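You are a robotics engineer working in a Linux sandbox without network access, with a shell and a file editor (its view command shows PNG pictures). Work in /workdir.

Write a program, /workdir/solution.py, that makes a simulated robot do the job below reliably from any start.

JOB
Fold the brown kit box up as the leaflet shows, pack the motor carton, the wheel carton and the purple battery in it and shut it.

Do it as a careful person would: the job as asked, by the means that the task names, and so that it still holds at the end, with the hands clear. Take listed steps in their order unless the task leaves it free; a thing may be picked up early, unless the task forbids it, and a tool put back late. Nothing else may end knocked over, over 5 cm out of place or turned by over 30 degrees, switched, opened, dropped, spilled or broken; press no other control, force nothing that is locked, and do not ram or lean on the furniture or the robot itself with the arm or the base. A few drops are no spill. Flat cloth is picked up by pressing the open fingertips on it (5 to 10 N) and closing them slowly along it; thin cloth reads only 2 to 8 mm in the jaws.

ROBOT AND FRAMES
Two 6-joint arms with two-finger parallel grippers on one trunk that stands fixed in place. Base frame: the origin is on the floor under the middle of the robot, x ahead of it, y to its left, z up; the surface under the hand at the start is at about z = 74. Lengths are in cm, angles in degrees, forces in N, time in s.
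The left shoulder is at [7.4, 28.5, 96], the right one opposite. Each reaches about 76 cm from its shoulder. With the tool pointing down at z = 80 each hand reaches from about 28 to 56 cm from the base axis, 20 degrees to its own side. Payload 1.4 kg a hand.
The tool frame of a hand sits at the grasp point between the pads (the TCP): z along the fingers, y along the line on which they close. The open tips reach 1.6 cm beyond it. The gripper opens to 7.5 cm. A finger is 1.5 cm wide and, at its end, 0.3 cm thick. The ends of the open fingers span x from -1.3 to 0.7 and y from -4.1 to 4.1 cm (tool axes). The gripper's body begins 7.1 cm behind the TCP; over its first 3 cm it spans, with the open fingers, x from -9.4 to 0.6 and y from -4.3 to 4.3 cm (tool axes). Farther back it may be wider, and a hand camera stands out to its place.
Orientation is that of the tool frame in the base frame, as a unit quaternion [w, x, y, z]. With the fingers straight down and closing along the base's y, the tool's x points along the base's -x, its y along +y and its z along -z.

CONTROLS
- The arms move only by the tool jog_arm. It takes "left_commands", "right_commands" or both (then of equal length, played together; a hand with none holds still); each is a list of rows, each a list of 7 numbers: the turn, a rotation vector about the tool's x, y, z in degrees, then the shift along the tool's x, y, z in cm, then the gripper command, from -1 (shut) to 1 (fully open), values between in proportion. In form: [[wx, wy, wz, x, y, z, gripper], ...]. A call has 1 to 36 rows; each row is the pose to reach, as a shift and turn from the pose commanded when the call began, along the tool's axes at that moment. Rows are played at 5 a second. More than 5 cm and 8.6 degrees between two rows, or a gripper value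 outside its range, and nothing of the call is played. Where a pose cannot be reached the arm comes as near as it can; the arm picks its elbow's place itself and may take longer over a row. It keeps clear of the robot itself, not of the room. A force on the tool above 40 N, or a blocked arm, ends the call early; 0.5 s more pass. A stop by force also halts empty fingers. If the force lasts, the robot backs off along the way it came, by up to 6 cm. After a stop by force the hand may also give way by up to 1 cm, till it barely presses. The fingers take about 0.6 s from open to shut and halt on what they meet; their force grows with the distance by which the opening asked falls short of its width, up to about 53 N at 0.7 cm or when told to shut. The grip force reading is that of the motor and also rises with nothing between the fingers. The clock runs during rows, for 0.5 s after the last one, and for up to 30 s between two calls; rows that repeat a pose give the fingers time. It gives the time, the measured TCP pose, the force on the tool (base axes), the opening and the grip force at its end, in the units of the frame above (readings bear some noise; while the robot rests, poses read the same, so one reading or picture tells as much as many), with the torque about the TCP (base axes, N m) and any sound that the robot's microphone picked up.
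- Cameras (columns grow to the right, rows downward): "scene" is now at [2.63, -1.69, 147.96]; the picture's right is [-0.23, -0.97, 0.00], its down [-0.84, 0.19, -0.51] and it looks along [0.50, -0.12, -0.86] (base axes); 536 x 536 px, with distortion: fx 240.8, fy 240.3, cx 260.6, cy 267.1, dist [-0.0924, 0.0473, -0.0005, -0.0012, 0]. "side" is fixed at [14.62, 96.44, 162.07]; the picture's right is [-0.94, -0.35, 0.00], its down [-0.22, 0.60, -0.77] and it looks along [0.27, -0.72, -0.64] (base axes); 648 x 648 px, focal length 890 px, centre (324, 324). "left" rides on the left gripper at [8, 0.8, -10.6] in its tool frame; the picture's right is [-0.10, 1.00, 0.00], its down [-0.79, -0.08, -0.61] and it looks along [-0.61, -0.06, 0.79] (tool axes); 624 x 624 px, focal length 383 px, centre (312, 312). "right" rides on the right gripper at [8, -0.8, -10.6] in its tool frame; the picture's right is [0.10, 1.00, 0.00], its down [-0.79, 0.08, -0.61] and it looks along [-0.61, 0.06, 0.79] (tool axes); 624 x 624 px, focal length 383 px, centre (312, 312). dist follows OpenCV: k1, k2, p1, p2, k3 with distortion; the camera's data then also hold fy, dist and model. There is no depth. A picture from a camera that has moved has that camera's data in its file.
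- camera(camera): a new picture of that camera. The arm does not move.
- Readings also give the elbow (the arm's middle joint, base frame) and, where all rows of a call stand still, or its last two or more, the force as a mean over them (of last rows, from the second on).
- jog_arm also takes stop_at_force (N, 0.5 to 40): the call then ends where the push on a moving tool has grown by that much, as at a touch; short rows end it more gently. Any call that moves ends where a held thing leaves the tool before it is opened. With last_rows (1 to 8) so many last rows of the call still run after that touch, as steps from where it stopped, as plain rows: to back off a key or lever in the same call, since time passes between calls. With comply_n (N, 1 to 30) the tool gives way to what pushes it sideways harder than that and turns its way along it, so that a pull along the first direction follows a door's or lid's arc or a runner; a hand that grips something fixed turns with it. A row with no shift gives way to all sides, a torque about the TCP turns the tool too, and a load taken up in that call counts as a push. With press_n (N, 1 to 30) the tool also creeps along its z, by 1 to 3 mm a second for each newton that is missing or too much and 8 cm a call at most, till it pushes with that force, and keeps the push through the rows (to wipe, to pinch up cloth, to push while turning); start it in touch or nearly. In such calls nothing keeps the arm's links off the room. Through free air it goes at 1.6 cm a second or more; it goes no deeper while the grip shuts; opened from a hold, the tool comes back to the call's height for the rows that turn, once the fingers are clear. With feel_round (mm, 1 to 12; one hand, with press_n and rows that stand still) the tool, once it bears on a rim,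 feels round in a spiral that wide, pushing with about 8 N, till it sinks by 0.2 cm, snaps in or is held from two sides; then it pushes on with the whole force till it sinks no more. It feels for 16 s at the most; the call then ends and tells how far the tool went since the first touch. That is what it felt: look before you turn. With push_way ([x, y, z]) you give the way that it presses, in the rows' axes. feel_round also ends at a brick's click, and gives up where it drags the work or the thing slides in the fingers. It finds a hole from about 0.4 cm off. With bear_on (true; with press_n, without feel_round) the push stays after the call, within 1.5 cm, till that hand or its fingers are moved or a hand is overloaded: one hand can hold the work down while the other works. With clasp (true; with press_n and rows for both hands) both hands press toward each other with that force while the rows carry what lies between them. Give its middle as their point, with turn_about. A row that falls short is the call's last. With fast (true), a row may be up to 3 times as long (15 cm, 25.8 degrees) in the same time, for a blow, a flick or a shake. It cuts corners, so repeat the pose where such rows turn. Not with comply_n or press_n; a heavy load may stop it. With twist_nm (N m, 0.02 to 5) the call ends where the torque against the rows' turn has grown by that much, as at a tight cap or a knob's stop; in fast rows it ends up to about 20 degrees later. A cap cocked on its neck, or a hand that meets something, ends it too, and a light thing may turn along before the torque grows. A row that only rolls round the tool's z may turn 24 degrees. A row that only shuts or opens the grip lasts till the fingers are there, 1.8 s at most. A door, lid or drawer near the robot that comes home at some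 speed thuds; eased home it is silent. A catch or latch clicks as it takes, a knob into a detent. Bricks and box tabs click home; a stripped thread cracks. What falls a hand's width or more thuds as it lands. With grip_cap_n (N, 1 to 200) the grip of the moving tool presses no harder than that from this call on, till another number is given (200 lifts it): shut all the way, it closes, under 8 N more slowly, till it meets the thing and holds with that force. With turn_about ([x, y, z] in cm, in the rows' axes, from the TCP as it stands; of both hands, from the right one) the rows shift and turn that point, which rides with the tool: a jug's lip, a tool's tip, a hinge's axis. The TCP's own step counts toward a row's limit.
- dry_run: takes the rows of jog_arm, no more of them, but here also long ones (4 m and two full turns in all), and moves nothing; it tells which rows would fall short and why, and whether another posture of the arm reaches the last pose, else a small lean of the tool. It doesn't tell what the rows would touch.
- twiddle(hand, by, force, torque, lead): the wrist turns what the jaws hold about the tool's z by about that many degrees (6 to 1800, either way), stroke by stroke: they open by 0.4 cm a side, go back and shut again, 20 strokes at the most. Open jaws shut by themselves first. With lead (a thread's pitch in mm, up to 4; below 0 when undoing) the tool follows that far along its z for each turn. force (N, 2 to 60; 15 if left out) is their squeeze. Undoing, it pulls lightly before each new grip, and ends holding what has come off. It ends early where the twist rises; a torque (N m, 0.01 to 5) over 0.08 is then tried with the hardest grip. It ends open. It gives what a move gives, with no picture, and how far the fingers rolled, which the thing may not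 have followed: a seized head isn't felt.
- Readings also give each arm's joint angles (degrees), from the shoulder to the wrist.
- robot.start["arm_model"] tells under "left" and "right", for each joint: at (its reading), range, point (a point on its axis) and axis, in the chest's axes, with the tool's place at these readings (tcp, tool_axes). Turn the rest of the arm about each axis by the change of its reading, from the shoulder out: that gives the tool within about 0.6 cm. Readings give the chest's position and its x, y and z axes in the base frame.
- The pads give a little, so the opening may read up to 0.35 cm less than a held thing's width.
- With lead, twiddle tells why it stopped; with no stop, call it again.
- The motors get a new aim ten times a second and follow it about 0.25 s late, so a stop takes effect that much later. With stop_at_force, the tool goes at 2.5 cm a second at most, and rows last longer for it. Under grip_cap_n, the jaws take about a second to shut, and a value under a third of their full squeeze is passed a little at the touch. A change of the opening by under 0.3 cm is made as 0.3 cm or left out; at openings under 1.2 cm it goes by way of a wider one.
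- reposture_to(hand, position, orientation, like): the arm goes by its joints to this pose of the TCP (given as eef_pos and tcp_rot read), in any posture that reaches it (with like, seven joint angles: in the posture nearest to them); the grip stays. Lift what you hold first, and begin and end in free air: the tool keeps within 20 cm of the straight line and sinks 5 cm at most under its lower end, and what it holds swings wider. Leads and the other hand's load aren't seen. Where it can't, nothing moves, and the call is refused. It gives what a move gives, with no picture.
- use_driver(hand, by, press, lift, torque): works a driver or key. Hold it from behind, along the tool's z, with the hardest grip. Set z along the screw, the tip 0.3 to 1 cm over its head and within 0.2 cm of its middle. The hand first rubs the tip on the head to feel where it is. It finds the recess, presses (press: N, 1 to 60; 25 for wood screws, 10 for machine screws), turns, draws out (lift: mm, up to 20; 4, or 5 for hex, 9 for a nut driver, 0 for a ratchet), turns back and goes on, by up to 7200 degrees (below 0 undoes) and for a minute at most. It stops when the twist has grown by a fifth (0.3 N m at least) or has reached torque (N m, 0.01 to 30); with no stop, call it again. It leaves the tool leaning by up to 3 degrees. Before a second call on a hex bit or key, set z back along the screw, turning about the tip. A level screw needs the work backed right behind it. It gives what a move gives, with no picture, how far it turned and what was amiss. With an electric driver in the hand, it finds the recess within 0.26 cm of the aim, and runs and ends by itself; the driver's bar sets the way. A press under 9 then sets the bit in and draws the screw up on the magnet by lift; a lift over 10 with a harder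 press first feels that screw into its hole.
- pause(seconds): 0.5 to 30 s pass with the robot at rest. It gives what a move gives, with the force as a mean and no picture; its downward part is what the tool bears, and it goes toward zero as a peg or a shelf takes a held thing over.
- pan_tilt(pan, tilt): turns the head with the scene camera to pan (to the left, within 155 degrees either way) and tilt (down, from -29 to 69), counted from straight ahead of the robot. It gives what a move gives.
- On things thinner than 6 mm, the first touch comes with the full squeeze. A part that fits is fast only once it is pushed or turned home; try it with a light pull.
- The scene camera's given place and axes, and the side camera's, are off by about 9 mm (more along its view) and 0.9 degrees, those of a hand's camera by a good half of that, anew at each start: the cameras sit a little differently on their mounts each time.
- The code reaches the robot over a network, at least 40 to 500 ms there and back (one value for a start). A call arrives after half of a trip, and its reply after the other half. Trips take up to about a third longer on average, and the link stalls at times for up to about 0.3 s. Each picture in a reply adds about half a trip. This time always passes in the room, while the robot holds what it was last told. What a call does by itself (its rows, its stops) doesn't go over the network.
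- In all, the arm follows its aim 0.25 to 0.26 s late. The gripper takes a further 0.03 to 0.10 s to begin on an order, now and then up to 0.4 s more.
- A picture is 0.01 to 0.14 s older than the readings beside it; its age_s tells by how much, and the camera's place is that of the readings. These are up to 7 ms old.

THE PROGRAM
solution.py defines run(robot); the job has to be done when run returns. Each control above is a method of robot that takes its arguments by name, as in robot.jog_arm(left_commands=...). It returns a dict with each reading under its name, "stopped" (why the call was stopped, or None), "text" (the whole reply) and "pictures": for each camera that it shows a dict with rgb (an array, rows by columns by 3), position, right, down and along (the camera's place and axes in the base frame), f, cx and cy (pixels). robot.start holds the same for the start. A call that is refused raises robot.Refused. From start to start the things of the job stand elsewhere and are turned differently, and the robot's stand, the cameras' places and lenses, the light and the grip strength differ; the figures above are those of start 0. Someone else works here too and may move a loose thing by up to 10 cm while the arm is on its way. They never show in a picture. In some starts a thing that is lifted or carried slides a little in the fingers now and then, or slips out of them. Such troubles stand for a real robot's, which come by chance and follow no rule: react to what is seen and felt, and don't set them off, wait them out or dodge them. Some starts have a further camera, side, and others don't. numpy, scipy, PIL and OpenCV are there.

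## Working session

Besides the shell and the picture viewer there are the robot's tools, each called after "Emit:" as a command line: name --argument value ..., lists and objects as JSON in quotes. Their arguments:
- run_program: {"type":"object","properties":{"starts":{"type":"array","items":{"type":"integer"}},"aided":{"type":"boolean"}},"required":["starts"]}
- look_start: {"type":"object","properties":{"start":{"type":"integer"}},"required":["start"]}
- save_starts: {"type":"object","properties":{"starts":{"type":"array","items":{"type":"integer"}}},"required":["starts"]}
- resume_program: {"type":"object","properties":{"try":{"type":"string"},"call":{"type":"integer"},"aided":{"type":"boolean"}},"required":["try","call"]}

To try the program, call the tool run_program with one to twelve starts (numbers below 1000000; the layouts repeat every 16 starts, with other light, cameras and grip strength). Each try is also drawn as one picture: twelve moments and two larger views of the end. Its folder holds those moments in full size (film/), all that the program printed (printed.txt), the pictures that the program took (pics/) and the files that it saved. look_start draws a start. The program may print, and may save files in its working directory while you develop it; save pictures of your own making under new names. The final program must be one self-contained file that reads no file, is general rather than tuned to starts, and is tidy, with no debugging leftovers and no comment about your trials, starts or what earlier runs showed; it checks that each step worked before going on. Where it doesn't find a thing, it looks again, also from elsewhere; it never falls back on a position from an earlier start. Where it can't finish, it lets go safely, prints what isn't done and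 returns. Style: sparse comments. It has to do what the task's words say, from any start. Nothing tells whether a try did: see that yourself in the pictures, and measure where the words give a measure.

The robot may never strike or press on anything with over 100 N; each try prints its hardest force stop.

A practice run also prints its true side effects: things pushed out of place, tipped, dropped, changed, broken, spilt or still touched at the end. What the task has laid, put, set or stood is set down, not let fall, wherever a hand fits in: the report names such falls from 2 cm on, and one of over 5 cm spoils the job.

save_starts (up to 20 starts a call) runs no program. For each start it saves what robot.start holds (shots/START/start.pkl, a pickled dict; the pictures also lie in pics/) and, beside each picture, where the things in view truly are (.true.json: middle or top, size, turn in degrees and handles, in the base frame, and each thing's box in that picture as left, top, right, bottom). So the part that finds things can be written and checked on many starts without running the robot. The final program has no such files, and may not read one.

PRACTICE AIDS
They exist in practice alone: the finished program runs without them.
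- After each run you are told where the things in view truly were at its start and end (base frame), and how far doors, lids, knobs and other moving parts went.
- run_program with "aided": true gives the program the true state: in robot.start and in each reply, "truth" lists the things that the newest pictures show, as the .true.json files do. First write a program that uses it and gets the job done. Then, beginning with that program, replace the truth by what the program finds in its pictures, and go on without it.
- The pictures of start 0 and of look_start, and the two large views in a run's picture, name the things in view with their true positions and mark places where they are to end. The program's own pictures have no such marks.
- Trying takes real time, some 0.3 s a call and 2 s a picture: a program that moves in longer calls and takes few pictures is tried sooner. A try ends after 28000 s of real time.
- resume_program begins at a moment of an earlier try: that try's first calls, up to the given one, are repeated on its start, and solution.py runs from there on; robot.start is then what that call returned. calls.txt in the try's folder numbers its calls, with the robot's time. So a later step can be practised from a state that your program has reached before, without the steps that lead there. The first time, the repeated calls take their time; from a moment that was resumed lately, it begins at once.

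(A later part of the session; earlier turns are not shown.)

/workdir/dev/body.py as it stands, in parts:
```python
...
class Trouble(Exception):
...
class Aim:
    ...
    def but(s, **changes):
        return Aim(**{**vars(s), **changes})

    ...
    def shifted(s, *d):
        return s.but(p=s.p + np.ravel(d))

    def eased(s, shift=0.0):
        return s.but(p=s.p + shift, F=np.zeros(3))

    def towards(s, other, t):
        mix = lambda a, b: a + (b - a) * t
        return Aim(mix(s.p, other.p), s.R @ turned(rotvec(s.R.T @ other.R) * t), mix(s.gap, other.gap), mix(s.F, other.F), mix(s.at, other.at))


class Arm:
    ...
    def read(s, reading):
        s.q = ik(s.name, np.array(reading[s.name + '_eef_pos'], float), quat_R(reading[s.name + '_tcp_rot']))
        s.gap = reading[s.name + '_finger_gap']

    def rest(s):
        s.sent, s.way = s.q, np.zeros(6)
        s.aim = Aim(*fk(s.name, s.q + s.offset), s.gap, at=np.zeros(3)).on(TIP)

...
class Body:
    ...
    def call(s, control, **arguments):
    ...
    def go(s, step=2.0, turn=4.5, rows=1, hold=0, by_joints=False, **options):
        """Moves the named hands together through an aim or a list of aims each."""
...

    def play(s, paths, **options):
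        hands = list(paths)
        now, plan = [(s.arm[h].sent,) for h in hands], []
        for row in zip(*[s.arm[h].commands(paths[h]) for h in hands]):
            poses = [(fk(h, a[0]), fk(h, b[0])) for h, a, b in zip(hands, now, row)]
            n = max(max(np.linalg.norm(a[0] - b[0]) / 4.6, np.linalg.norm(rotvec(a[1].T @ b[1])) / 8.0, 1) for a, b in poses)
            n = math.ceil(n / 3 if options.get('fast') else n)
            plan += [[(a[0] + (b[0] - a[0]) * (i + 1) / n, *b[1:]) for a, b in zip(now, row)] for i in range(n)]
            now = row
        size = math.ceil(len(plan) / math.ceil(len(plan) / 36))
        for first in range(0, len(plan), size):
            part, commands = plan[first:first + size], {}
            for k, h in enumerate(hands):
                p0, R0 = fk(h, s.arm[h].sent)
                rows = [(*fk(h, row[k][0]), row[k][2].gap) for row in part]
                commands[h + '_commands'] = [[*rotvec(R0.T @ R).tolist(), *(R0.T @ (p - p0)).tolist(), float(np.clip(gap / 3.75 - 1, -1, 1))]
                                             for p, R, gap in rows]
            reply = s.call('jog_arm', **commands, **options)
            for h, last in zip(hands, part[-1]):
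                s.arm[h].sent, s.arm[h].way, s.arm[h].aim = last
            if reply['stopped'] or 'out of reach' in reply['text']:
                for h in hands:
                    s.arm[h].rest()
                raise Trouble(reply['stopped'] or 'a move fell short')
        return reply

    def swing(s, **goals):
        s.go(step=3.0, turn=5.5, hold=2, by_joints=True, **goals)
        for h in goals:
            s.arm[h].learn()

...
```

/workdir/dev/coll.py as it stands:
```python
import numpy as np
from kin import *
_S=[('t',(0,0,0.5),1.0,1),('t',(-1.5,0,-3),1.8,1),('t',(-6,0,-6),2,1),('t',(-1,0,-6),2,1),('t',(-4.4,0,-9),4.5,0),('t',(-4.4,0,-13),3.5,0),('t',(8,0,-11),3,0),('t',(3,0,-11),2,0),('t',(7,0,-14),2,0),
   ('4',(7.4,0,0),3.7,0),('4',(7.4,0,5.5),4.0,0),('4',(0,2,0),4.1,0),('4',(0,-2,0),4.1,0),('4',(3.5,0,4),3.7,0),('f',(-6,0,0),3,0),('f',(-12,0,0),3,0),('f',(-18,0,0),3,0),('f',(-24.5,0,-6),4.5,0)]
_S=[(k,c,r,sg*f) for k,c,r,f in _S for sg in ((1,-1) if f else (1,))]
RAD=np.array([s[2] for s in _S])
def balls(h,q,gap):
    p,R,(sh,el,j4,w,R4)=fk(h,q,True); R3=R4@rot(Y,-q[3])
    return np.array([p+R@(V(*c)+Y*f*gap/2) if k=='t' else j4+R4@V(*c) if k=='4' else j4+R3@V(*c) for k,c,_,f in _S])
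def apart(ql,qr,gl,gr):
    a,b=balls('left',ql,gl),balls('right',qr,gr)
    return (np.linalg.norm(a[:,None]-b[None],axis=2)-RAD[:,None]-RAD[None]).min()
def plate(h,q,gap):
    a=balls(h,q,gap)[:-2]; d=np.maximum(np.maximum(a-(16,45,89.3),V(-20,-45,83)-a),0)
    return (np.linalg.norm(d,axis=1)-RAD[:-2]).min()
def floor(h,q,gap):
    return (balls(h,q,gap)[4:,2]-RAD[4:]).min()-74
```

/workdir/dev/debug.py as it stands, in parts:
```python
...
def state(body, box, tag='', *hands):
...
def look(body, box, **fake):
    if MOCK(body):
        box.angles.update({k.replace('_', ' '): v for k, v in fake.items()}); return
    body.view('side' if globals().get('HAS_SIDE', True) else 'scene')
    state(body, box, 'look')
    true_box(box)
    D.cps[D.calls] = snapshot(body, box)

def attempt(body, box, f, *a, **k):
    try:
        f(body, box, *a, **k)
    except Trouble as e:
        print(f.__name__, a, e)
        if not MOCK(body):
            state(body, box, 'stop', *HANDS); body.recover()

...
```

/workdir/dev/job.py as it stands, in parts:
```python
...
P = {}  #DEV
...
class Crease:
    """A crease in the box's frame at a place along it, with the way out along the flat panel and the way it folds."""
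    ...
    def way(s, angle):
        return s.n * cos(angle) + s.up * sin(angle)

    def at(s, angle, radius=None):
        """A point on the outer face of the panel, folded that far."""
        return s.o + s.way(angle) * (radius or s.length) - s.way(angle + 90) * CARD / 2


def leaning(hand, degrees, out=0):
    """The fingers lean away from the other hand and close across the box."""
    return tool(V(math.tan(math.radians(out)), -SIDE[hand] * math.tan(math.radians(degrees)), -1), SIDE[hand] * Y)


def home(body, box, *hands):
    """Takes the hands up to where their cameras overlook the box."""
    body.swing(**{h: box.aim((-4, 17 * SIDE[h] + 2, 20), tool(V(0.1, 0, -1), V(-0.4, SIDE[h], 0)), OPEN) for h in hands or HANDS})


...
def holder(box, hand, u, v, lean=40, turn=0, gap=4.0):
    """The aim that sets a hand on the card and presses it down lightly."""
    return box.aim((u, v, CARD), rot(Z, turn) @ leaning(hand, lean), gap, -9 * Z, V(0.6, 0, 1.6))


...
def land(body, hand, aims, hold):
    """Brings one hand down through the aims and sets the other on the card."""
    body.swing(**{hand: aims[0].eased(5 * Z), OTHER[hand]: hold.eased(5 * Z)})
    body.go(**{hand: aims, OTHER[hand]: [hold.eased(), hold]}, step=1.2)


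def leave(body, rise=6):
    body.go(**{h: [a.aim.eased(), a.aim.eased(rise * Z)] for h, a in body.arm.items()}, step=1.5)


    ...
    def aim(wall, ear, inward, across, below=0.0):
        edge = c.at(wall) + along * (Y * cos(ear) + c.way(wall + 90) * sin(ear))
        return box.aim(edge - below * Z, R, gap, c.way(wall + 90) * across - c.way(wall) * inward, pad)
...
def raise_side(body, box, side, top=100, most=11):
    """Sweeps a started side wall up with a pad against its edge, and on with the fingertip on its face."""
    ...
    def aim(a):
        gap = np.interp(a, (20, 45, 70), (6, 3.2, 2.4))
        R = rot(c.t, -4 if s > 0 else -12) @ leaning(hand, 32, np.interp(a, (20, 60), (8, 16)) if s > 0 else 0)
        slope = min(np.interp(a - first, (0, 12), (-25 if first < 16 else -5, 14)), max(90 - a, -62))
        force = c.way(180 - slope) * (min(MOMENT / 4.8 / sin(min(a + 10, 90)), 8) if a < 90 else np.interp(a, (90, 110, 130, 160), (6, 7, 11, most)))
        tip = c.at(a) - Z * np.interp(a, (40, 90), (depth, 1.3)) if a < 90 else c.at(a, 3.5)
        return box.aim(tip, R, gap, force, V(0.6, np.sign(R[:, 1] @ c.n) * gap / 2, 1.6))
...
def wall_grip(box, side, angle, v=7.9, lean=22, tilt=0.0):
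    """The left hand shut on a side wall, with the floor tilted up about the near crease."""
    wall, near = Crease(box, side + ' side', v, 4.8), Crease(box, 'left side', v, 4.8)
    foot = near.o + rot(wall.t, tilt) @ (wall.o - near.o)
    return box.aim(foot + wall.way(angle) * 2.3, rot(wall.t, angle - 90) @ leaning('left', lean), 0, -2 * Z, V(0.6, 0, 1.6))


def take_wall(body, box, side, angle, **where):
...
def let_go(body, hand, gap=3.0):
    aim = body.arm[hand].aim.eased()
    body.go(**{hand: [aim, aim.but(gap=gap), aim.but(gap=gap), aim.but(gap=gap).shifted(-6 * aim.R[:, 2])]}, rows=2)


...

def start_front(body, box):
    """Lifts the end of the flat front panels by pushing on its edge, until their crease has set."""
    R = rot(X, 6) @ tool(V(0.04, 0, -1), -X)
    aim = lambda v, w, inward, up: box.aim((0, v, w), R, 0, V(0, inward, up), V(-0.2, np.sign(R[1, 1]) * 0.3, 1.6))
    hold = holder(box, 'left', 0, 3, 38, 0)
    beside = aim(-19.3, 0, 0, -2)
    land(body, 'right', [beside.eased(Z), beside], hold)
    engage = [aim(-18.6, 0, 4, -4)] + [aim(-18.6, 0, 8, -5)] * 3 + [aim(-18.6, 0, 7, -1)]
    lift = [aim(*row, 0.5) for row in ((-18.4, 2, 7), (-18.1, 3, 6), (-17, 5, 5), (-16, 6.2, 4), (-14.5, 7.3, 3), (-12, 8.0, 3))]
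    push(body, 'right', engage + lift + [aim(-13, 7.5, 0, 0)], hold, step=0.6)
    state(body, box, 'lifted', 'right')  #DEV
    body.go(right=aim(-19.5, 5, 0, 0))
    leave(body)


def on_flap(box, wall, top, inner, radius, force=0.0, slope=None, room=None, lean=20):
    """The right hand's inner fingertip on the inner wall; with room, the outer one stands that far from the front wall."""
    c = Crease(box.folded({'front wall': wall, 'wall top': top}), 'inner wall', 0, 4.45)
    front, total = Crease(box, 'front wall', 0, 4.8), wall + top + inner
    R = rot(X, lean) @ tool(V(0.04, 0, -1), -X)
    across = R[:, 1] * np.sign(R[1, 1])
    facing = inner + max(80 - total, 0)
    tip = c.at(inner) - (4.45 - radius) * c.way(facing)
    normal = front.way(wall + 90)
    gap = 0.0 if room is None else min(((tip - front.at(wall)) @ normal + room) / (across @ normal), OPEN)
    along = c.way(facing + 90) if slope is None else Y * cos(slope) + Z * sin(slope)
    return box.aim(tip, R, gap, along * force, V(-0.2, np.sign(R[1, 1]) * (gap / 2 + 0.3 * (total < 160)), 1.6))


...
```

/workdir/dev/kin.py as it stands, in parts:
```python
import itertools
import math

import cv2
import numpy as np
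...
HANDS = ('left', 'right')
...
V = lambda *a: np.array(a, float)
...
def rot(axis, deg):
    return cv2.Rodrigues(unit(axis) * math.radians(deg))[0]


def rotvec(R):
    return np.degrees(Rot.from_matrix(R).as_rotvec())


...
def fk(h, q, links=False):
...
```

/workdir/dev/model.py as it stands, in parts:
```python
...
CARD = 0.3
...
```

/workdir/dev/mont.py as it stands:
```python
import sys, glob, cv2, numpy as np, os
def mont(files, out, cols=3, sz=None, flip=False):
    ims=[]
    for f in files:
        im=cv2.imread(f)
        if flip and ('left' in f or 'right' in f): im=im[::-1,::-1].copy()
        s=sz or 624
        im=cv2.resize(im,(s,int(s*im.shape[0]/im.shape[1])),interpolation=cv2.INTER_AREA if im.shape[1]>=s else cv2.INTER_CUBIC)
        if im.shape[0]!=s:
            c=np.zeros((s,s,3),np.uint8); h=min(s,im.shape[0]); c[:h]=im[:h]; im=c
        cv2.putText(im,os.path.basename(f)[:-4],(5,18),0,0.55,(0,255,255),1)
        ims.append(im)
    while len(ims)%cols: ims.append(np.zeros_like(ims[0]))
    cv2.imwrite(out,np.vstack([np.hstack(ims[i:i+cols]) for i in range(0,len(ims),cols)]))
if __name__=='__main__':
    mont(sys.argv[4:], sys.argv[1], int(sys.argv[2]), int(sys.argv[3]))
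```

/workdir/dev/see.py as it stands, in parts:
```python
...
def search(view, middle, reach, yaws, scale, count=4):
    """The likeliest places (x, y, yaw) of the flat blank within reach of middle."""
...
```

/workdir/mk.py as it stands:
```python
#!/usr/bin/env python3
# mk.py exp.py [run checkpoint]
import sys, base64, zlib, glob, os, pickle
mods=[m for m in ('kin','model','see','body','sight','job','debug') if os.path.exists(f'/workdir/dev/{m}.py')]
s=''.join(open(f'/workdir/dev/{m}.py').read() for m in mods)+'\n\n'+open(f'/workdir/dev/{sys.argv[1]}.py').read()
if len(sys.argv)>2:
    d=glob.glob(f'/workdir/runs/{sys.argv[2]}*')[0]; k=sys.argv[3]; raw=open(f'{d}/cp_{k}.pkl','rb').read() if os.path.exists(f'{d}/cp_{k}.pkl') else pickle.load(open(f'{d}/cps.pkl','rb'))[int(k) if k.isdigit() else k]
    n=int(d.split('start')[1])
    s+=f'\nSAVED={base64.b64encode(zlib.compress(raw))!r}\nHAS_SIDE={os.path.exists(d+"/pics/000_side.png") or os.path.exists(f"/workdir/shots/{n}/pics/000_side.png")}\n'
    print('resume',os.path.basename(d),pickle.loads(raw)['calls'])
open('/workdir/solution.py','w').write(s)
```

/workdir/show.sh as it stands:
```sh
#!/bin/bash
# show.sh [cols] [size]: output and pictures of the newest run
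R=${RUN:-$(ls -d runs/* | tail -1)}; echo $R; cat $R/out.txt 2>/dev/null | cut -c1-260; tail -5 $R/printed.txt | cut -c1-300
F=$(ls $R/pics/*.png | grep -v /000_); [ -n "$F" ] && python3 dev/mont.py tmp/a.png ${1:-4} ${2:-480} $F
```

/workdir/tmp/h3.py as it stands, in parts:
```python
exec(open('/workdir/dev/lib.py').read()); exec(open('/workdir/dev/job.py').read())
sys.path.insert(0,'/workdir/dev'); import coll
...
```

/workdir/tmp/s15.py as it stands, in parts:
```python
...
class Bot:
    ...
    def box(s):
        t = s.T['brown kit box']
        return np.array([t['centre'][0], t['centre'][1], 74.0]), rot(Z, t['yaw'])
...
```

```bash
cd /workdir && cat > dev/e43.py <<'E'
def exp(body, box):
    P.update(pics=1)
    for side in ('right', 'left'):
        home(body, box)
        attempt(body, box, fold_front_ear, side); look(body, box, **{side + '_front_ear': 85})
    if min(box.angles[s + ' front ear'] for s in HANDS) < 60: return
    home(body, box)
    for k in range(3):
        attempt(body, box, start_front); look(body, box, front_wall=30)
        if box.angles['front wall'] > 10: break
    else: return
    attempt(body, box, raise_front); leave(body, 4); look(body, box, front_wall=55, wall_top=45)
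    attempt(body, box, roll_front); look(body, box)
E
./mk.py e43 083 152 && python3 dev/mock.py 11
```

```text
resume 083_start11 152
mock ok 120
```

Emit:
resume_program --try "083_start11" --call 152 --aided true

```text
start 11: the program ran to its end; ended at 604 s after 41 calls; force stops 0; side effects: none; picture: runs/084_start11/film.png
truly, at the start (base frame, cm): brown kit box middle [38.7, 5.2, 74.1], turned 9.0 degrees; motor carton middle [48.6, -21.8, 75.9], turned -85.0 degrees; brown kit box inside top [38.7, 5.4, 74.3], turned 9.0 degrees; wheel carton middle [41.2, -22.2, 75.6], turned -85.0 degrees; purple battery middle [33.7, -22.6, 75.2], turned -90.0 degrees; blue parts tray middle [41.2, -22.2, 74.6], turned -87.0 degrees; brown kit box inner wall middle [41.3, -11.1, 74.1], turned to 0.0 degrees (shut 90.0, open 0.0); brown kit box left side middle [27.3, 3.4, 74.1], turned to 0.0 degrees (shut 90.0, open 0.0); brown kit box left front ear middle [29.0, -7.7, 74.1], turned to -0.0 degrees (shut 90.0, open 0.0); brown kit box wall top middle [40.9, -8.4, 74.1], turned to -0.0 degrees (shut 90.0, open 0.0); brown kit box front wall middle [40.4, -5.7, 74.1], turned to -0.0 degrees (shut 90.0, open 0.0); brown kit box left back ear middle [25.6, 14.3, 74.1], turned to 0.0 degrees (shut 90.0, open 0.0); brown kit box back wall middle [37.0, 16.2, 74.1], turned to -0.0 degrees (shut 90.0, open 0.0); brown kit box right front ear middle [51.9, -4.1, 74.1], turned to -0.0 degrees (shut 90.0, open 0.0); brown kit box left lid wing middle [24.9, 25.3, 74.1], turned to 0.0 degrees (shut 90.0, open 0.0); brown kit box right side middle [50.1, 7.0, 74.1], turned to 0.0 degrees (shut 90.0, open 0.0)
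truly, at the end (base frame, cm): brown kit box middle [39.6, 10.1, 74.1], turned 2.0 degrees; motor carton middle [48.6, -21.8, 75.9], turned -85.0 degrees; brown kit box inside top [39.6, 10.2, 74.3], turned 2.0 degrees; wheel carton middle [41.2, -22.2, 75.6], turned -85.0 degrees; purple battery middle [33.7, -22.6, 75.2], turned -90.0 degrees; brown kit box back wall middle [39.3, 21.1, 74.2], turned to 0.1 degrees (shut 90.0, open 0.0); brown kit box right side middle [49.1, 10.3, 76.5], turned to 81.6 degrees (shut 90.0, open 0.0); brown kit box left side middle [30.1, 9.8, 76.5], turned to 82.2 degrees (shut 90.0, open 0.0); brown kit box inner wall middle [40.1, -6.4, 74.2], turned to 0.2 degrees (shut 90.0, open 0.0); brown kit box wall top middle [40.0, -3.8, 74.2], turned to 0.1 degrees (shut 90.0, open 0.0); brown kit box right back ear middle [50.1, 21.1, 76.3], turned to -29.1 degrees (shut 90.0, open 0.0); brown kit box right front ear middle [46.5, 2.0, 77.0], turned to 91.3 degrees (shut 90.0, open 0.0); brown kit box left front ear middle [33.3, 1.4, 76.9], turned to 87.7 degrees (shut 90.0, open 0.0); brown kit box left back ear middle [28.1, 20.1, 76.3], turned to -39.3 degrees (shut 90.0, open 0.0); brown kit box front wall middle [39.9, -1.0, 74.2], turned to 0.1 degrees (shut 90.0, open 0.0); blue parts tray middle [41.2, -22.2, 74.6], turned -87.0 degrees
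truly, parts that move: brown kit box inner wall turns from 90 (shut) to 0 (open) degrees: 0 at the start, 0 to 0.2 on the way, 0.2 at the end; brown kit box left side turns from 90 (shut) to 0 (open) degrees: 0 at the start, 0 to 160.5 on the way, 82.2 at the end; brown kit box left front ear turns from 90 (shut) to 0 (open) degrees: -0 at the start, -76.9 to 166.8 on the way, 87.7 at the end; brown kit box wall top turns from 90 (shut) to 0 (open) degrees: -0 at the start, -0 to 0.1 on the way, 0.1 at the end; brown kit box front wall turns from 90 (shut) to 0 (open) degrees: -0 at the start, -0 to 0.2 on the way, 0.1 at the end; brown kit box left back ear turns from 90 (shut) to 0 (open) degrees: 0 at the start, -76.9 to 0 on the way, -39.3 at the end; brown kit box back wall turns from 90 (shut) to 0 (open) degrees: -0 at the start, -0.5 to 0.2 on the way, 0.1 at the end; brown kit box right front ear turns from 90 (shut) to 0 (open) degrees: -0 at the start, -64.2 to 172 on the way, 91.3 at the end
```

```bash
cd /workdir && ./show.sh 3 600
```

```text
runs/084_start11
[157 511s] pinched: box 0.1 -0.0 0.2 y0 t0 | RBE -29 RS 81 RFE -34 LS 92 LFE -39 LBE -39 | l 9.2,5.7,2.2 e -0.3,0.2,-0.3 F 0,-1,-3 g 0.2/53
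[160 520s] ear: box 0.2 0.1 0.1 y0 t0 | RFE 172 RBE -29 RS 82 LS 92 | r 8.5,-4.4,2.7 e 0.8,-0.1,0.5 F 1,1,-1 g 0.0/41
[163 527s] look: box 0.2 0.2 0.2 y0 t0 | RBE -29 RFE 92 RS 82 LFE -39
[168 537s] pinched: box -0.4 0.0 0.2 y0 t0 | LBE -39 LS 83 LLW 1 LFE -39 RS 82 RBE -29 | l -10.1,5.9,2.0 e -0.7,0.4,-0.4 F -1,0,0 g 0.2/53
[171 546s] ear: box 0.0 0.2 0.2 y1 t0 | LFE 167 LBE -39 LS 82 RFE 91 LLW 1 RS 82 | r -8.4,-4.6,2.1 e -0.7,-0.2,-0.2 F -1,1,-1 g 0.0/37
[174 553s] look: box 0.0 0.2 0.2 y1 t0 | LBE -39 LFE 88 LS 82 RFE 91 LLW 1 RS 82
[178 570s] lifted: box 0.0 0.0 0.1 y0 t0 | RFE 91 RS 82 LS 82 LFE 88 RBE -29 LBE -39 | r 0.5,-12.4,7.7 e 0.5,0.6,0.2 F -0,-1,0 g 0.0/39
[181 573s] look: box 0.0 0.0 0.1 y0 t0 | RS 82 LS 82 RBE -29 RFE 91 LBE -39 LFE 88
[184 585s] lifted: box 0.0 0.0 0.1 y0 t0 | RFE 91 LS 82 LFE 88 RS 82 LBE -39 RBE -29 | r 0.3,-12.6,7.5 e 0.3,0.4,-0.0 F -0,-1,1 g 0.0/39
[187 589s] look: box 0.0 0.0 0.1 y0 t0 | RS 82 LS 82 RBE -29 RFE 91 LFE 88 LBE -39
[190 601s] lifted: box 0.0 0.0 0.1 y0 t0 | RFE 91 LFE 88 LS 82 RS 82 LBE -39 RBE -29 | r 0.3,-12.6,7.3 e 0.3,0.4,-0.2 F -0,-1,1 g 0.0/39
[193 604s] look: box 0.0 0.0 0.1 y0 t0 | RS 82 LS 82 RBE -29 RFE 91 LFE 88 LBE -39
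```

```bash
cd /workdir && cat > dev/e42.py <<'E'
def exp(body, box):
    home(body, box)
    for top in (90, 70, 50, 25, 90):
        take_wall(body, box, 'left', max(box.angles['left side'], 60), v=3, lean=25)
        g = lambda a: wall_grip(box, 'left', a, v=3, lean=25)
        hold = holder(box, 'right', 2, -3, 38, 0)
        body.swing(right=hold.eased(5 * Z)); body.go(right=[hold.eased(), hold], step=1.2)
        body.go(left=[g(a) for a in np.linspace(max(box.angles['left side'], 60), top, 5)], hold=2)
        state(body, box, f'held {top}', 'left')
        body.go(left=g(top).eased().but(gap=7), rows=6, hold=3)
        state(body, box, f'open', 'left')
        body.go(left=body.arm['left'].aim.shifted(-6 * body.arm['left'].aim.R[:, 2]))
        home(body, box)
        look(body, box)
E
./mk.py e42 084 193 && python3 dev/mock.py 11
```

```text
resume 084_start11 193
["FAILED the left hand cannot reach [26.5 14.3 78.7] ['exp:1102', 'go:523', 'play:528']\n"] 66
  near exp:1098: arms/sent/plate/table/joint/endlag [ 4.8  5.3 -3.3  2.7  5.5 -3.6]
  near exp:1100: arms/sent/plate/table/joint/endlag [ 2.5  2.9 -3.2  2.7  5.5 -1.3]
```

```bash
cd /workdir && cat > dev/e42.py <<'E'
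def exp(body, box):
    home(body, box)
    c = Crease(box, 'left side', 3, 4.8)
    R = leaning('left', 25, 5)
    for top in (90, 70, 50, 25, 90):
        first = box.angles['left side']; s = np.sign(first - top)
        aim = lambda a, F, clear=0: box.aim(c.at(a, 3.6) + c.way(a + 90) * s * (0.5 + clear), R, 0, -s * c.way(a + 90) * F, V(0, 0, 1.6))
        hold = holder(box, 'right', 2, -3, 38, 0)
        if first < 45:
            raise_side(body, box, 'left', 90)
        else:
            land(body, 'left', [aim(first, 0, 1.5).shifted(2 * Z), aim(first, 0, 1.5)], hold)
            body.go(left=[aim(a, 2) for a in np.linspace(first, top, 5)], hold=2, step=0.7)
            state(body, box, f'held {top}', 'left')
            body.go(left=[aim(a, 0, 1.5) for a in np.linspace(top, first, 4)], step=1)
            leave(body)
        look(body, box)
E
./mk.py e42 084 193 && python3 dev/mock.py 11
```

```text
resume 084_start11 193
mock ok 59
```

Emit:
resume_program --try "084_start11" --call 193 --aided true

```text
start 11: the program ran to its end; ended at 661 s after 31 calls; force stops 0; side effects: none; picture: runs/085_start11/film.png
truly, at the start (base frame, cm): brown kit box middle [38.7, 5.2, 74.1], turned 9.0 degrees; motor carton middle [48.6, -21.8, 75.9], turned -85.0 degrees; brown kit box inside top [38.7, 5.4, 74.3], turned 9.0 degrees; wheel carton middle [41.2, -22.2, 75.6], turned -85.0 degrees; purple battery middle [33.7, -22.6, 75.2], turned -90.0 degrees; blue parts tray middle [41.2, -22.2, 74.6], turned -87.0 degrees; brown kit box inner wall middle [41.3, -11.1, 74.1], turned to 0.0 degrees (shut 90.0, open 0.0); brown kit box left side middle [27.3, 3.4, 74.1], turned to 0.0 degrees (shut 90.0, open 0.0); brown kit box left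 front ear middle [29.0, -7.7, 74.1], turned to -0.0 degrees (shut 90.0, open 0.0); brown kit box wall top middle [40.9, -8.4, 74.1], turned to -0.0 degrees (shut 90.0, open 0.0); brown kit box front wall middle [40.4, -5.7, 74.1], turned to -0.0 degrees (shut 90.0, open 0.0); brown kit box left back ear middle [25.6, 14.3, 74.1], turned to 0.0 degrees (shut 90.0, open 0.0); brown kit box back wall middle [37.0, 16.2, 74.1], turned to -0.0 degrees (shut 90.0, open 0.0); brown kit box right front ear middle [51.9, -4.1, 74.1], turned to -0.0 degrees (shut 90.0, open 0.0); brown kit box left lid wing middle [24.9, 25.3, 74.1], turned to 0.0 degrees (shut 90.0, open 0.0); brown kit box right side middle [50.1, 7.0, 74.1], turned to 0.0 degrees (shut 90.0, open 0.0)
truly, at the end (base frame, cm): brown kit box middle [38.9, 9.7, 74.1], turned 7.0 degrees; motor carton middle [48.6, -21.8, 75.9], turned -85.0 degrees; brown kit box inside top [38.9, 9.9, 74.3], turned 7.0 degrees; wheel carton middle [41.2, -22.2, 75.6], turned -85.0 degrees; purple battery middle [33.7, -22.6, 75.2], turned -90.0 degrees; brown kit box right front ear middle [46.5, 2.3, 77.0], turned to 91.3 degrees (shut 90.0, open 0.0); brown kit box left side middle [29.9, 8.6, 76.6], turned to 91.9 degrees (shut 90.0, open 0.0); brown kit box right side middle [48.3, 10.9, 76.5], turned to 81.6 degrees (shut 90.0, open 0.0); brown kit box left back ear middle [27.3, 19.0, 76.6], turned to -27.4 degrees (shut 90.0, open 0.0); brown kit box front wall middle [40.3, -1.3, 74.2], turned to 0.1 degrees (shut 90.0, open 0.0); brown kit box left front ear middle [33.8, 0.6, 76.5], turned to 87.7 degrees (shut 90.0, open 0.0); brown kit box wall top middle [40.6, -4.0, 74.2], turned to 0.1 degrees (shut 90.0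, open 0.0); brown kit box inner wall middle [41.0, -6.7, 74.2], turned to 0.2 degrees (shut 90.0, open 0.0); brown kit box back wall middle [37.5, 20.7, 74.1], turned to 0.0 degrees (shut 90.0, open 0.0); brown kit box right back ear middle [48.3, 21.6, 76.3], turned to -29.1 degrees (shut 90.0, open 0.0); brown kit box left lid wing middle [25.7, 30.1, 74.2], turned to 1.0 degrees (shut 90.0, open 0.0)
truly, parts that move: brown kit box inner wall turns from 90 (shut) to 0 (open) degrees: 0 at the start, 0 to 0.2 on the way, 0.2 at the end; brown kit box left side turns from 90 (shut) to 0 (open) degrees: 0 at the start, 0 to 92.3 on the way, 91.9 at the end; brown kit box left front ear turns from 90 (shut) to 0 (open) degrees: -0 at the start, -39.3 to 166.8 on the way, 87.7 at the end; brown kit box wall top turns from 90 (shut) to 0 (open) degrees: -0 at the start, -0 to 0.1 on the way, 0.1 at the end; brown kit box front wall turns from 90 (shut) to 0 (open) degrees: -0 at the start, -0 to 0.2 on the way, 0.1 at the end; brown kit box left back ear turns from 90 (shut) to 0 (open) degrees: 0 at the start, -39.4 to 0 on the way, -27.4 at the end; brown kit box back wall turns from 90 (shut) to 0 (open) degrees: -0 at the start, -0.5 to 0.1 on the way, 0 at the end; brown kit box right front ear turns from 90 (shut) to 0 (open) degrees: -0 at the start, -33.9 to 172 on the way, 91.3 at the end
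```

```bash
cd /workdir && ./show.sh 3 600
```

```text
runs/085_start11
[197 616s] held 90: box 0.0 0.0 0.1 y0 t0 | LS 92 RFE 91 LBE -39 RS 82 LFE 88 RBE -29 LLW 1 | l -9.8,2.8,3.9 e 0.0,-0.2,0.1 F 2,0,-1 g 0.0/40
[200 620s] look: box 0.0 0.0 0.1 y0 t0 | RFE 91 LS 92 RS 82 LBE -39 LFE 88 RBE -29 LLW 1
[203 626s] held 70: box -0.1 -0.1 0.2 y1 t0 | LS 80 RFE 91 LBE -35 RS 82 LFE 88 RBE -29 LLW 1 | l -9.5,3.0,3.6 e 0.5,-0.0,-0.0 F -3,-0,-1 g 0.0/40
[206 630s] look: box -0.1 -0.1 0.2 y1 t0 | RFE 91 RS 82 LS 81 LFE 88 LBE -35 RBE -29 LLW 1
[209 636s] held 50: box -0.3 -0.2 0.1 y2 t0 | LS 78 RFE 91 LBE -25 RS 82 LFE 88 RBE -29 LLW 1 | l -10.0,2.7,3.7 e 1.2,-0.3,0.5 F -2,-2,-7 g 0.0/40
[212 640s] look: box -0.3 -0.2 0.1 y2 t0 | RFE 91 RS 82 LS 78 LFE 88 LBE -25 RBE -29 LLW 1
[215 647s] held 25: box -0.3 -0.2 0.1 y2 t0 | LS 69 RFE 91 LBE -12 RS 82 LFE 88 RBE -29 LLW 1 | l -10.4,2.7,2.4 e 1.8,-0.3,0.4 F -3,-0,-1 g 0.0/40
[218 651s] look: box -0.3 -0.1 0.2 y2 t0 | RFE 91 RS 82 LS 77 LFE 88 LBE -21 RBE -29 LLW 1
[221 657s] held 90: box 0.0 0.0 0.1 y0 t0 | LS 92 RFE 91 LBE -27 RS 82 LFE 88 RBE -29 LLW 1 | l -9.9,2.7,3.7 e -0.1,-0.3,-0.1 F 2,1,3 g 0.0/39
[224 661s] look: box 0.0 0.0 0.1 y0 t0 | RFE 91 LS 92 RS 82 LBE -27 LFE 88 RBE -29 LLW 1
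```

```bash
cd /workdir && python3 - <<'E'
s=open('dev/body.py').read()
s=s.replace("""    def towards(s, other, t):""","""    def about(s, point, axis, degrees):
        turn = rot(axis, degrees)
        return s.but(p=point + turn @ (s.p - point), R=turn @ s.R)

    def towards(s, other, t):""")
open('dev/body.py','w').write(s)
s=open('dev/job.py').read()
a=s.index('def start_front'); b=s.index('def on_flap')
s=s[:a]+'''def start_front(body, box, tilt=42):
    """Holds the front wall on the table and swings the rest of the box up about its crease."""
    hold = box.aim((2, -12.0, CARD), leaning('right', 32, 6), 0, -13 * Z, V(0.6, 0, 1.6))
    grip = take_wall(body, box, 'right', 90, v=5.5, lean=36)
    body.swing(right=hold.eased(8 * Z))
    body.go(right=[hold.eased(), hold.but(F=-9 * Z)], step=1.2)
    swing = [grip.eased().about(box.at(0, -8.65, 0), box.R @ X, t) for t in np.linspace(0, tilt, 6)]
    body.go(left=swing, right=hold, hold=3)
    state(body, box, 'tilted', *HANDS)  #DEV
    body.go(left=swing[:2:-1], right=hold)
    body.go(right=[hold.eased(), hold.eased(V(0, -5, 8))], step=1.2)
    body.go(left=swing[2::-1] + [grip])
    state(body, box, 'down', *HANDS)  #DEV
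    let_go(body, 'left')


'''+s[b:]
open('dev/job.py','w').write(s)
E
cat > dev/e43.py <<'E'
def exp(body, box):
    P.update(pics=1)
    home(body, box)
    attempt(body, box, start_front); look(body, box, front_wall=20)
    if box.angles['front wall'] < 10: return
    attempt(body, box, raise_front); leave(body, 4); look(body, box, front_wall=55, wall_top=45)
    attempt(body, box, roll_front); look(body, box)
E
./mk.py e43 085 224 && python3 dev/mock.py 11
```

```text
resume 085_start11 224
mock ok 80
  near start_front:913: arms/sent/plate/table/joint/endlag [  1.8   4.2  17.1   4.1   4.9 -13.8]
  near start_front:915: arms/sent/plate/table/joint/endlag [  1.8   4.2  17.1   4.1   4.9 -13.8]
```

```bash
cd /workdir && sed -i "s/def start_front(body, box, tilt=42)/def start_front(body, box, tilt=38)/; s/hold = box.aim((2, -12.0, CARD), leaning('right', 32, 6)/hold = box.aim((2, -12.0, CARD), leaning('right', 36, 6)/" dev/job.py && ./mk.py e43 085 224 && python3 dev/mock.py 11
```

```text
resume 085_start11 224
mock ok 80
```

Emit:
resume_program --try "085_start11" --call 224 --aided true

```text
start 11: the program ran to its end; ended at 735 s after 33 calls; force stops 0; side effects: none; picture: runs/086_start11/film.png
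truly, at the start (base frame, cm): brown kit box middle [38.7, 5.2, 74.1], turned 9.0 degrees; motor carton middle [48.6, -21.8, 75.9], turned -85.0 degrees; brown kit box inside top [38.7, 5.4, 74.3], turned 9.0 degrees; wheel carton middle [41.2, -22.2, 75.6], turned -85.0 degrees; purple battery middle [33.7, -22.6, 75.2], turned -90.0 degrees; blue parts tray middle [41.2, -22.2, 74.6], turned -87.0 degrees; brown kit box inner wall middle [41.3, -11.1, 74.1], turned to 0.0 degrees (shut 90.0, open 0.0); brown kit box left side middle [27.3, 3.4, 74.1], turned to 0.0 degrees (shut 90.0, open 0.0); brown kit box left front ear middle [29.0, -7.7, 74.1], turned to -0.0 degrees (shut 90.0, open 0.0); brown kit box wall top middle [40.9, -8.4, 74.1], turned to -0.0 degrees (shut 90.0, open 0.0); brown kit box front wall middle [40.4, -5.7, 74.1], turned to -0.0 degrees (shut 90.0, open 0.0); brown kit box left back ear middle [25.6, 14.3, 74.1], turned to 0.0 degrees (shut 90.0, open 0.0); brown kit box back wall middle [37.0, 16.2, 74.1], turned to -0.0 degrees (shut 90.0, open 0.0); brown kit box right front ear middle [51.9, -4.1, 74.1], turned to -0.0 degrees (shut 90.0, open 0.0); brown kit box left lid wing middle [24.9, 25.3, 74.1], turned to 0.0 degrees (shut 90.0, open 0.0); brown kit box right side middle [50.1, 7.0, 74.1], turned to 0.0 degrees (shut 90.0, open 0.0)
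truly, at the end (base frame, cm): brown kit box middle [38.3, 12.8, 74.1], turned 6.0 degrees; motor carton middle [48.6, -21.8, 75.9], turned -85.0 degrees; brown kit box inside top [38.3, 12.9, 74.3], turned 6.0 degrees; wheel carton middle [41.2, -22.2, 75.6], turned -85.0 degrees; purple battery middle [33.7, -22.6, 75.2], turned -90.0 degrees; brown kit box inner wall middle [39.4, 2.1, 80.8], turned to 1.5 degrees (shut 90.0, open 0.0); brown kit box wall top middle [39.5, 1.3, 78.3], turned to 54.6 degrees (shut 90.0, open 0.0); brown kit box back wall middle [37.2, 23.8, 74.1], turned to -0.0 degrees (shut 90.0, open 0.0); brown kit box front wall middle [39.4, 2.7, 76.1], turned to 51.9 degrees (shut 90.0, open 0.0); brown kit box left back ear middle [27.0, 22.4, 76.6], turned to -27.6 degrees (shut 90.0, open 0.0); brown kit box left side middle [29.3, 11.8, 76.6], turned to 91.4 degrees (shut 90.0, open 0.0); brown kit box left front ear middle [33.1, 3.8, 76.5], turned to 88.5 degrees (shut 90.0, open 0.0); brown kit box right side middle [47.4, 13.7, 76.6], turned to 90.0 degrees (shut 90.0, open 0.0); brown kit box right back ear middle [47.7, 24.4, 76.5], turned to -29.0 degrees (shut 90.0, open 0.0); brown kit box right front ear middle [45.4, 5.1, 76.6], turned to 90.0 degrees (shut 90.0, open 0.0); brown kit box lid middle [36.1, 34.3, 74.1], turned to 0.0 degrees (shut 90.0, open 0.0)
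truly, parts that move: brown kit box inner wall turns from 90 (shut) to 0 (open) degrees: 0 at the start, 0 to 12.7 on the way, 1.5 at the end; brown kit box left side turns from 90 (shut) to 0 (open) degrees: 0 at the start, 0 to 92 on the way, 91.4 at the end; brown kit box left front ear turns from 90 (shut) to 0 (open) degrees: -0 at the start, -0 to 90.1 on the way, 88.5 at the end; brown kit box wall top turns from 90 (shut) to 0 (open) degrees: -0 at the start, -0 to 98.2 on the way, 54.6 at the end; brown kit box front wall turns from 90 (shut) to 0 (open) degrees: -0 at the start, -0 to 90.5 on the way, 51.9 at the end; brown kit box left back ear turns from 90 (shut) to 0 (open) degrees: 0 at the start, -39.3 to 0 on the way, -27.6 at the end; brown kit box back wall turns from 90 (shut) to 0 (open) degrees: -0 at the start, -1.9 to 0.1 on the way, -0 at the end; brown kit box right front ear turns from 90 (shut) to 0 (open) degrees: -0 at the start, -0 to 91.3 on the way, 90 at the end
```

```bash
cd /workdir && ./show.sh 3 600
```

```text
runs/086_start11
[229 672s] pinched: box 0.0 0.1 0.1 y0 t0 | RBE -29 RS 90 RFE 91 LS 92 LBE -28 LFE 88 | l 9.0,5.6,2.2 e -0.1,0.1,-0.2 F 0,-0,-3 g 0.2/53
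[232 681s] tilted: box -0.0 -1.7 5.5 y0 t38 | WT 1 FW 37 RFE 91 RBE -29 RS 89 LFE 88 BW -2 LS 92 LID -1 | l 8.8,1.2,10.3 e -0.3,0.2,-0.4 F 0,-1,3 g 0.2/53 | r 1.7,-12.0,0.1 e -0.3,0.0,-0.2 F -0,-0,-14 g 0.0/36
[235 688s] down: box -0.3 0.1 0.2 y0 t0 | RBE -29 RS 89 WT 1 FW 16 RFE 90 LFE 87 | l 8.7,5.7,2.1 e -0.4,0.2,-0.3 F 0,-1,-3 g 0.2/53 | r 1.5,-16.9,8.4 e 0.1,0.1,0.1 F -0,-0,1 g 0.0/36
[237 691s] look: box -0.3 0.1 0.2 y0 t0 | RBE -29 WT 1 RS 89 FW 16 RFE 90 LFE 87
[241 707s] over: box 0.1 -0.0 0.1 y0 t0 | IW 4 WT 37 FW 80 RFE 90 LFE 89 LS 92 RS 89 LBE -28 RBE -29 | r 0.3,-8.0,7.4 e 0.3,0.0,0.1 F -0,0,-0 g 0.0/36
[245 711s] look: box 0.2 0.2 0.2 y0 t0 | IW 2 RS 89 LS 92 WT 26 RBE -29 LBE -28 RFE 90 FW 47 LFE 88
[248 718s] roll: box 0.0 0.0 0.1 y0 t0 | IW 1 WT 26 FW 48 LS 92 RFE 90 RS 89 LFE 88 LBE -28 RBE -29 | r 0.4,-13.0,7.0 e 0.4,0.2,0.2 F -0,1,-0 g 0.0/36
[249 721s] roll: box 0.0 0.0 0.1 y0 t0 | IW 2 WT 29 FW 84 RFE 90 LFE 89 LS 92 RS 89 LBE -28 RBE -29 | r 0.2,-8.3,6.9 e 0.2,-0.3,-0.3 F -0,2,-2 g 0.0/36
[250 724s] roll: box 0.0 0.0 0.1 y0 t0 | WT 51 IW 7 FW 90 RFE 90 LFE 90 LS 92 RS 89 LBE -28 RBE -29 | r 0.1,-6.8,6.2 e 0.1,0.0,0.1 F -0,0,-4 g 4.9/0
[251 726s] roll: box 0.0 0.0 0.1 y0 t0 | WT 68 IW 9 FW 90 RFE 90 LFE 90 LS 92 RS 89 LBE -28 RBE -29 | r 0.0,-6.4,5.5 e 0.0,-0.0,0.4 F 0,1,-7 g 4.3/1
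[252 728s] roll: box 0.0 0.0 0.1 y0 t0 | WT 95 IW 9 FW 90 RFE 90 LFE 90 LS 92 RS 90 LBE -28 RBE -29 | r 0.1,-6.1,4.3 e 0.1,-0.0,-0.1 F 0,2,-7 g 3.3/0
   !! 253 stopped in row 7 (right hand): the held thing left the tool; the commanded pose is now the measured one
roll_front () stopped in row 7 (right hand): the held thing left the tool; the commanded pose is now the measured one
[253 731s] stop: box 0.0 0.0 0.1 y0 t0 | WT 98 IW 13 FW 90 RFE 90 LFE 90 LS 92 RS 90 LBE -28 RBE -29 | l -0.5,2.7,0.6 e 0.0,-0.0,0.0 F -0,-0,-0 g 4.0/0 | r -0.1,-7.3,3.5 e 0.0,0.0,0.0 F -0,0,-0 g 3.1/2
[257 735s] look: box -0.2 2.8 0.1 y-1 t0 | IW 2 WT 55 FW 52 LBE -28 LS 91 LFE 88 RS 90 RBE -29 RFE 90
```

```bash
cd /workdir && python3 - <<'E'
s=open('dev/body.py').read()
a=s.index('    def play(s'); b=s.index('    def swing(s')
s=s[:a]+'''    def play(s, paths, carrying=False, **options):
        """Plays the aims row by row. Card sliding between the fingers ends a call, but only counts as a loss when carrying."""
        hands = list(paths)
        now, plan = [(s.arm[h].sent,) for h in hands], []
        for k, row in enumerate(zip(*[s.arm[h].commands(paths[h]) for h in hands])):
            poses = [(fk(h, a[0]), fk(h, b[0])) for h, a, b in zip(hands, now, row)]
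            n = math.ceil(max(max(np.linalg.norm(a[0] - b[0]) / 4.6, np.linalg.norm(rotvec(a[1].T @ b[1])) / 8.0, 1) for a, b in poses))
            plan += [(k, [(a[0] + (b[0] - a[0]) * (i + 1) / n, *b[1:]) for a, b in zip(now, row)]) for i in range(n)]
            now = row
        size = math.ceil(len(plan) / math.ceil(len(plan) / 36))
        for first in range(0, len(plan), size):
            numbers, part = zip(*plan[first:first + size])
            commands = {}
            for k, h in enumerate(hands):
                p0, R0 = fk(h, s.arm[h].sent)
                rows = [(*fk(h, row[k][0]), row[k][2].gap) for row in part]
                commands[h + '_commands'] = [[*rotvec(R0.T @ R).tolist(), *(R0.T @ (p - p0)).tolist(), float(np.clip(gap / 3.75 - 1, -1, 1))]
                                             for p, R, gap in rows]
            reply = s.call('jog_arm', **commands, **options)
            for h, last in zip(hands, part[-1]):
                s.arm[h].sent, s.arm[h].way, s.arm[h].aim = last
            if reply['stopped'] or 'out of reach' in reply['text']:
                for h in hands:
                    s.arm[h].rest()
                row = re.search(r'row (\\d+)', reply['stopped'] or '')
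                if carrying or not row or 'left the tool' not in reply['stopped']:
                    raise Trouble(reply['stopped'] or 'a move fell short')
                done = numbers[min(int(row.group(1)), len(part)) - 1]
                return s.play({h: p[done + 1:] or p[-1:] for h, p in paths.items()}, **options)
        return reply

'''+s[b:]
open('dev/body.py','w').write(s)
s=open('dev/kin.py').read()
s=s.replace("import math\n","import math\nimport re\n",1)
open('dev/kin.py','w').write(s)
E
cat > dev/e43.py <<'E'
def exp(body, box):
    P.update(pics=1)
    home(body, box); look(body, box)
    attempt(body, box, roll_front); look(body, box)
E
./mk.py e43 086 257 && python3 dev/mock.py 11
```

```text
resume 086_start11 257
mock ok 36
```

Emit:
resume_program --try "086_start11" --call 257 --aided true

```text
start 11: the program ran to its end; ended at 770 s after 18 calls; force stops 0; side effects: kit box inner is still touched; picture: runs/087_start11/film.png
truly, at the start (base frame, cm): brown kit box middle [38.7, 5.2, 74.1], turned 9.0 degrees; motor carton middle [48.6, -21.8, 75.9], turned -85.0 degrees; brown kit box inside top [38.7, 5.4, 74.3], turned 9.0 degrees; wheel carton middle [41.2, -22.2, 75.6], turned -85.0 degrees; purple battery middle [33.7, -22.6, 75.2], turned -90.0 degrees; blue parts tray middle [41.2, -22.2, 74.6], turned -87.0 degrees; brown kit box inner wall middle [41.3, -11.1, 74.1], turned to 0.0 degrees (shut 90.0, open 0.0); brown kit box left side middle [27.3, 3.4, 74.1], turned to 0.0 degrees (shut 90.0, open 0.0); brown kit box left front ear middle [29.0, -7.7, 74.1], turned to -0.0 degrees (shut 90.0, open 0.0); brown kit box wall top middle [40.9, -8.4, 74.1], turned to -0.0 degrees (shut 90.0, open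 0.0); brown kit box front wall middle [40.4, -5.7, 74.1], turned to -0.0 degrees (shut 90.0, open 0.0); brown kit box left back ear middle [25.6, 14.3, 74.1], turned to 0.0 degrees (shut 90.0, open 0.0); brown kit box back wall middle [37.0, 16.2, 74.1], turned to -0.0 degrees (shut 90.0, open 0.0); brown kit box right front ear middle [51.9, -4.1, 74.1], turned to -0.0 degrees (shut 90.0, open 0.0); brown kit box left lid wing middle [24.9, 25.3, 74.1], turned to 0.0 degrees (shut 90.0, open 0.0); brown kit box right side middle [50.1, 7.0, 74.1], turned to 0.0 degrees (shut 90.0, open 0.0)
truly, at the end (base frame, cm): brown kit box middle [38.3, 13.4, 74.2], turned 6.0 degrees; motor carton middle [48.6, -21.8, 75.9], turned -85.0 degrees; brown kit box inside top [38.3, 13.6, 74.3], turned 6.0 degrees; wheel carton middle [41.2, -22.2, 75.6], turned -85.0 degrees; brown kit box inner wall middle [39.1, 5.6, 80.5], turned to 3.3 degrees (shut 90.0, open 0.0); brown kit box wall top middle [39.3, 3.4, 78.9], turned to 70.8 degrees (shut 90.0, open 0.0); brown kit box front wall middle [39.3, 3.9, 76.4], turned to 69.9 degrees (shut 90.0, open 0.0); brown kit box right front ear middle [45.3, 5.8, 76.5], turned to 90.9 degrees (shut 90.0, open 0.0); brown kit box left front ear middle [33.0, 4.4, 76.5], turned to 88.9 degrees (shut 90.0, open 0.0); brown kit box right side middle [47.4, 14.3, 76.6], turned to 91.1 degrees (shut 90.0, open 0.0); brown kit box left side middle [29.2, 12.5, 76.6], turned to 91.1 degrees (shut 90.0, open 0.0); brown kit box back wall middle [37.2, 24.4, 74.2], turned to -0.0 degrees (shut 90.0, open 0.0); brown kit box right back ear middle [47.6, 25.1, 76.6], turned to -29.0 degrees (shut 90.0, open 0.0); brown kit box left back ear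 middle [26.9, 23.0, 76.6], turned to -27.6 degrees (shut 90.0, open 0.0); brown kit box lid middle [36.1, 34.9, 74.1], turned to 0.0 degrees (shut 90.0, open 0.0); brown kit box right lid wing middle [46.6, 36.3, 74.2], turned to 0.3 degrees (shut 90.0, open 0.0)
truly, parts that move: brown kit box inner wall turns from 90 (shut) to 0 (open) degrees: 0 at the start, 0 to 14.1 on the way, 3.3 at the end; brown kit box left side turns from 90 (shut) to 0 (open) degrees: 0 at the start, 0 to 91.9 on the way, 91.1 at the end; brown kit box left front ear turns from 90 (shut) to 0 (open) degrees: -0 at the start, -0 to 108.9 on the way, 88.9 at the end; brown kit box wall top turns from 90 (shut) to 0 (open) degrees: -0 at the start, -0 to 99.1 on the way, 70.8 at the end; brown kit box front wall turns from 90 (shut) to 0 (open) degrees: -0 at the start, -0 to 91.3 on the way, 69.9 at the end; brown kit box left back ear turns from 90 (shut) to 0 (open) degrees: 0 at the start, -27.6 to 0 on the way, -27.6 at the end; brown kit box back wall turns from 90 (shut) to 0 (open) degrees: -0 at the start, -1.9 to 0.2 on the way, -0 at the end; brown kit box right front ear turns from 90 (shut) to 0 (open) degrees: -0 at the start, -0 to 136.9 on the way, 90.9 at the end
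```

```bash
cd /workdir && ./show.sh 3 600
```

```text
runs/087_start11
[259 739s] look: box 0.0 0.0 0.1 y0 t0 | IW 2 WT 55 LFE 88 FW 52 LBE -28 RFE 90 LLW 1 LS 91 RBE -29
[262 748s] roll: box -0.0 -0.1 0.1 y0 t0 | IW 2 WT 55 FW 53 RFE 90 LFE 88 LS 91 RS 90 LBE -28 RBE -29 | r 0.2,-10.5,7.3 e 0.2,0.3,0.2 F -0,1,-1 g 0.0/41
[263 750s] roll: box -0.0 -0.1 0.1 y0 t0 | IW 2 WT 64 FW 70 RFE 90 LFE 89 LS 91 RS 90 LBE -28 RBE -29 | r 0.2,-7.9,7.0 e 0.2,0.1,-0.2 F -0,1,-2 g 0.0/41
[264 752s] roll: box -0.0 -0.1 0.1 y0 t0 | WT 91 IW 6 FW 69 LFE 89 RFE 90 LS 91 RS 90 LBE -28 RBE -29 | r 0.0,-6.8,5.6 e 0.0,-0.0,-0.6 F -0,-0,-2 g 5.0/0
[265 755s] roll: box -0.0 -0.1 0.1 y0 t0 | WT 99 IW 7 FW 67 LFE 89 RFE 92 LS 91 RS 90 LBE -28 RBE -29 | r -0.1,-6.8,5.0 e -0.1,-0.4,-0.1 F 0,1,-6 g 4.3/0
[266 757s] roll: box 0.1 -0.1 0.1 y0 t0 | WT 96 IW 11 FW 70 LFE 92 RFE 108 LS 91 RS 90 LBE -28 RBE -29 | r -0.1,-7.0,4.9 e -0.1,-0.9,0.5 F 0,5,-10 g 3.4/5
[267 760s] roll: box 0.1 -0.1 0.1 y0 t0 | WT 93 IW 14 FW 73 LFE 99 RFE 126 LS 91 RS 91 LBE -28 RBE -29 | r -0.2,-6.9,4.8 e -0.2,-0.8,1.2 F 0,7,-14 g 3.4/12
[268 762s] roll: box 0.1 -0.1 0.1 y0 t0 | WT 93 IW 14 FW 76 LFE 104 RFE 129 LS 92 RS 92 LBE -28 RBE -29 | r -0.3,-7.0,4.7 e -0.3,-0.7,1.9 F -0,8,-17 g 3.2/27
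[269 765s] roll: box 0.1 -0.0 0.1 y0 t0 | WT 90 IW 2 FW 91 LFE 96 RFE 137 LS 91 RS 92 LBE -28 RBE -29 | r -0.3,-6.7,4.9 e -0.3,0.1,2.8 F 1,7,-13 g 2.1/5
[270 765s] peek: box 0.1 -0.0 0.1 y0 t0 | WT 90 IW 2 FW 91 LFE 96 RFE 137 LS 91 RS 92 LBE -28 RBE -29
[271 766s] shut: box 0.1 -0.0 0.1 y0 t0 | WT 90 IW 1 FW 91 RFE 110 LFE 109 LS 91 RS 91 LBE -28 RBE -29 | r -0.1,-7.9,5.0 e -0.1,0.4,3.4 F 1,6,-15 g 0.0/38
[272 766s] peek: box 0.1 -0.0 0.1 y0 t0 | WT 90 IW 1 FW 91 RFE 110 LFE 109 LS 91 RS 91 LBE -28 RBE -29
[275 770s] look: box 0.1 0.6 0.1 y0 t0 | IW 3 WT 71 FW 70 RFE 91 LFE 89 RS 91 LS 91 RBE -29 LBE -28
```

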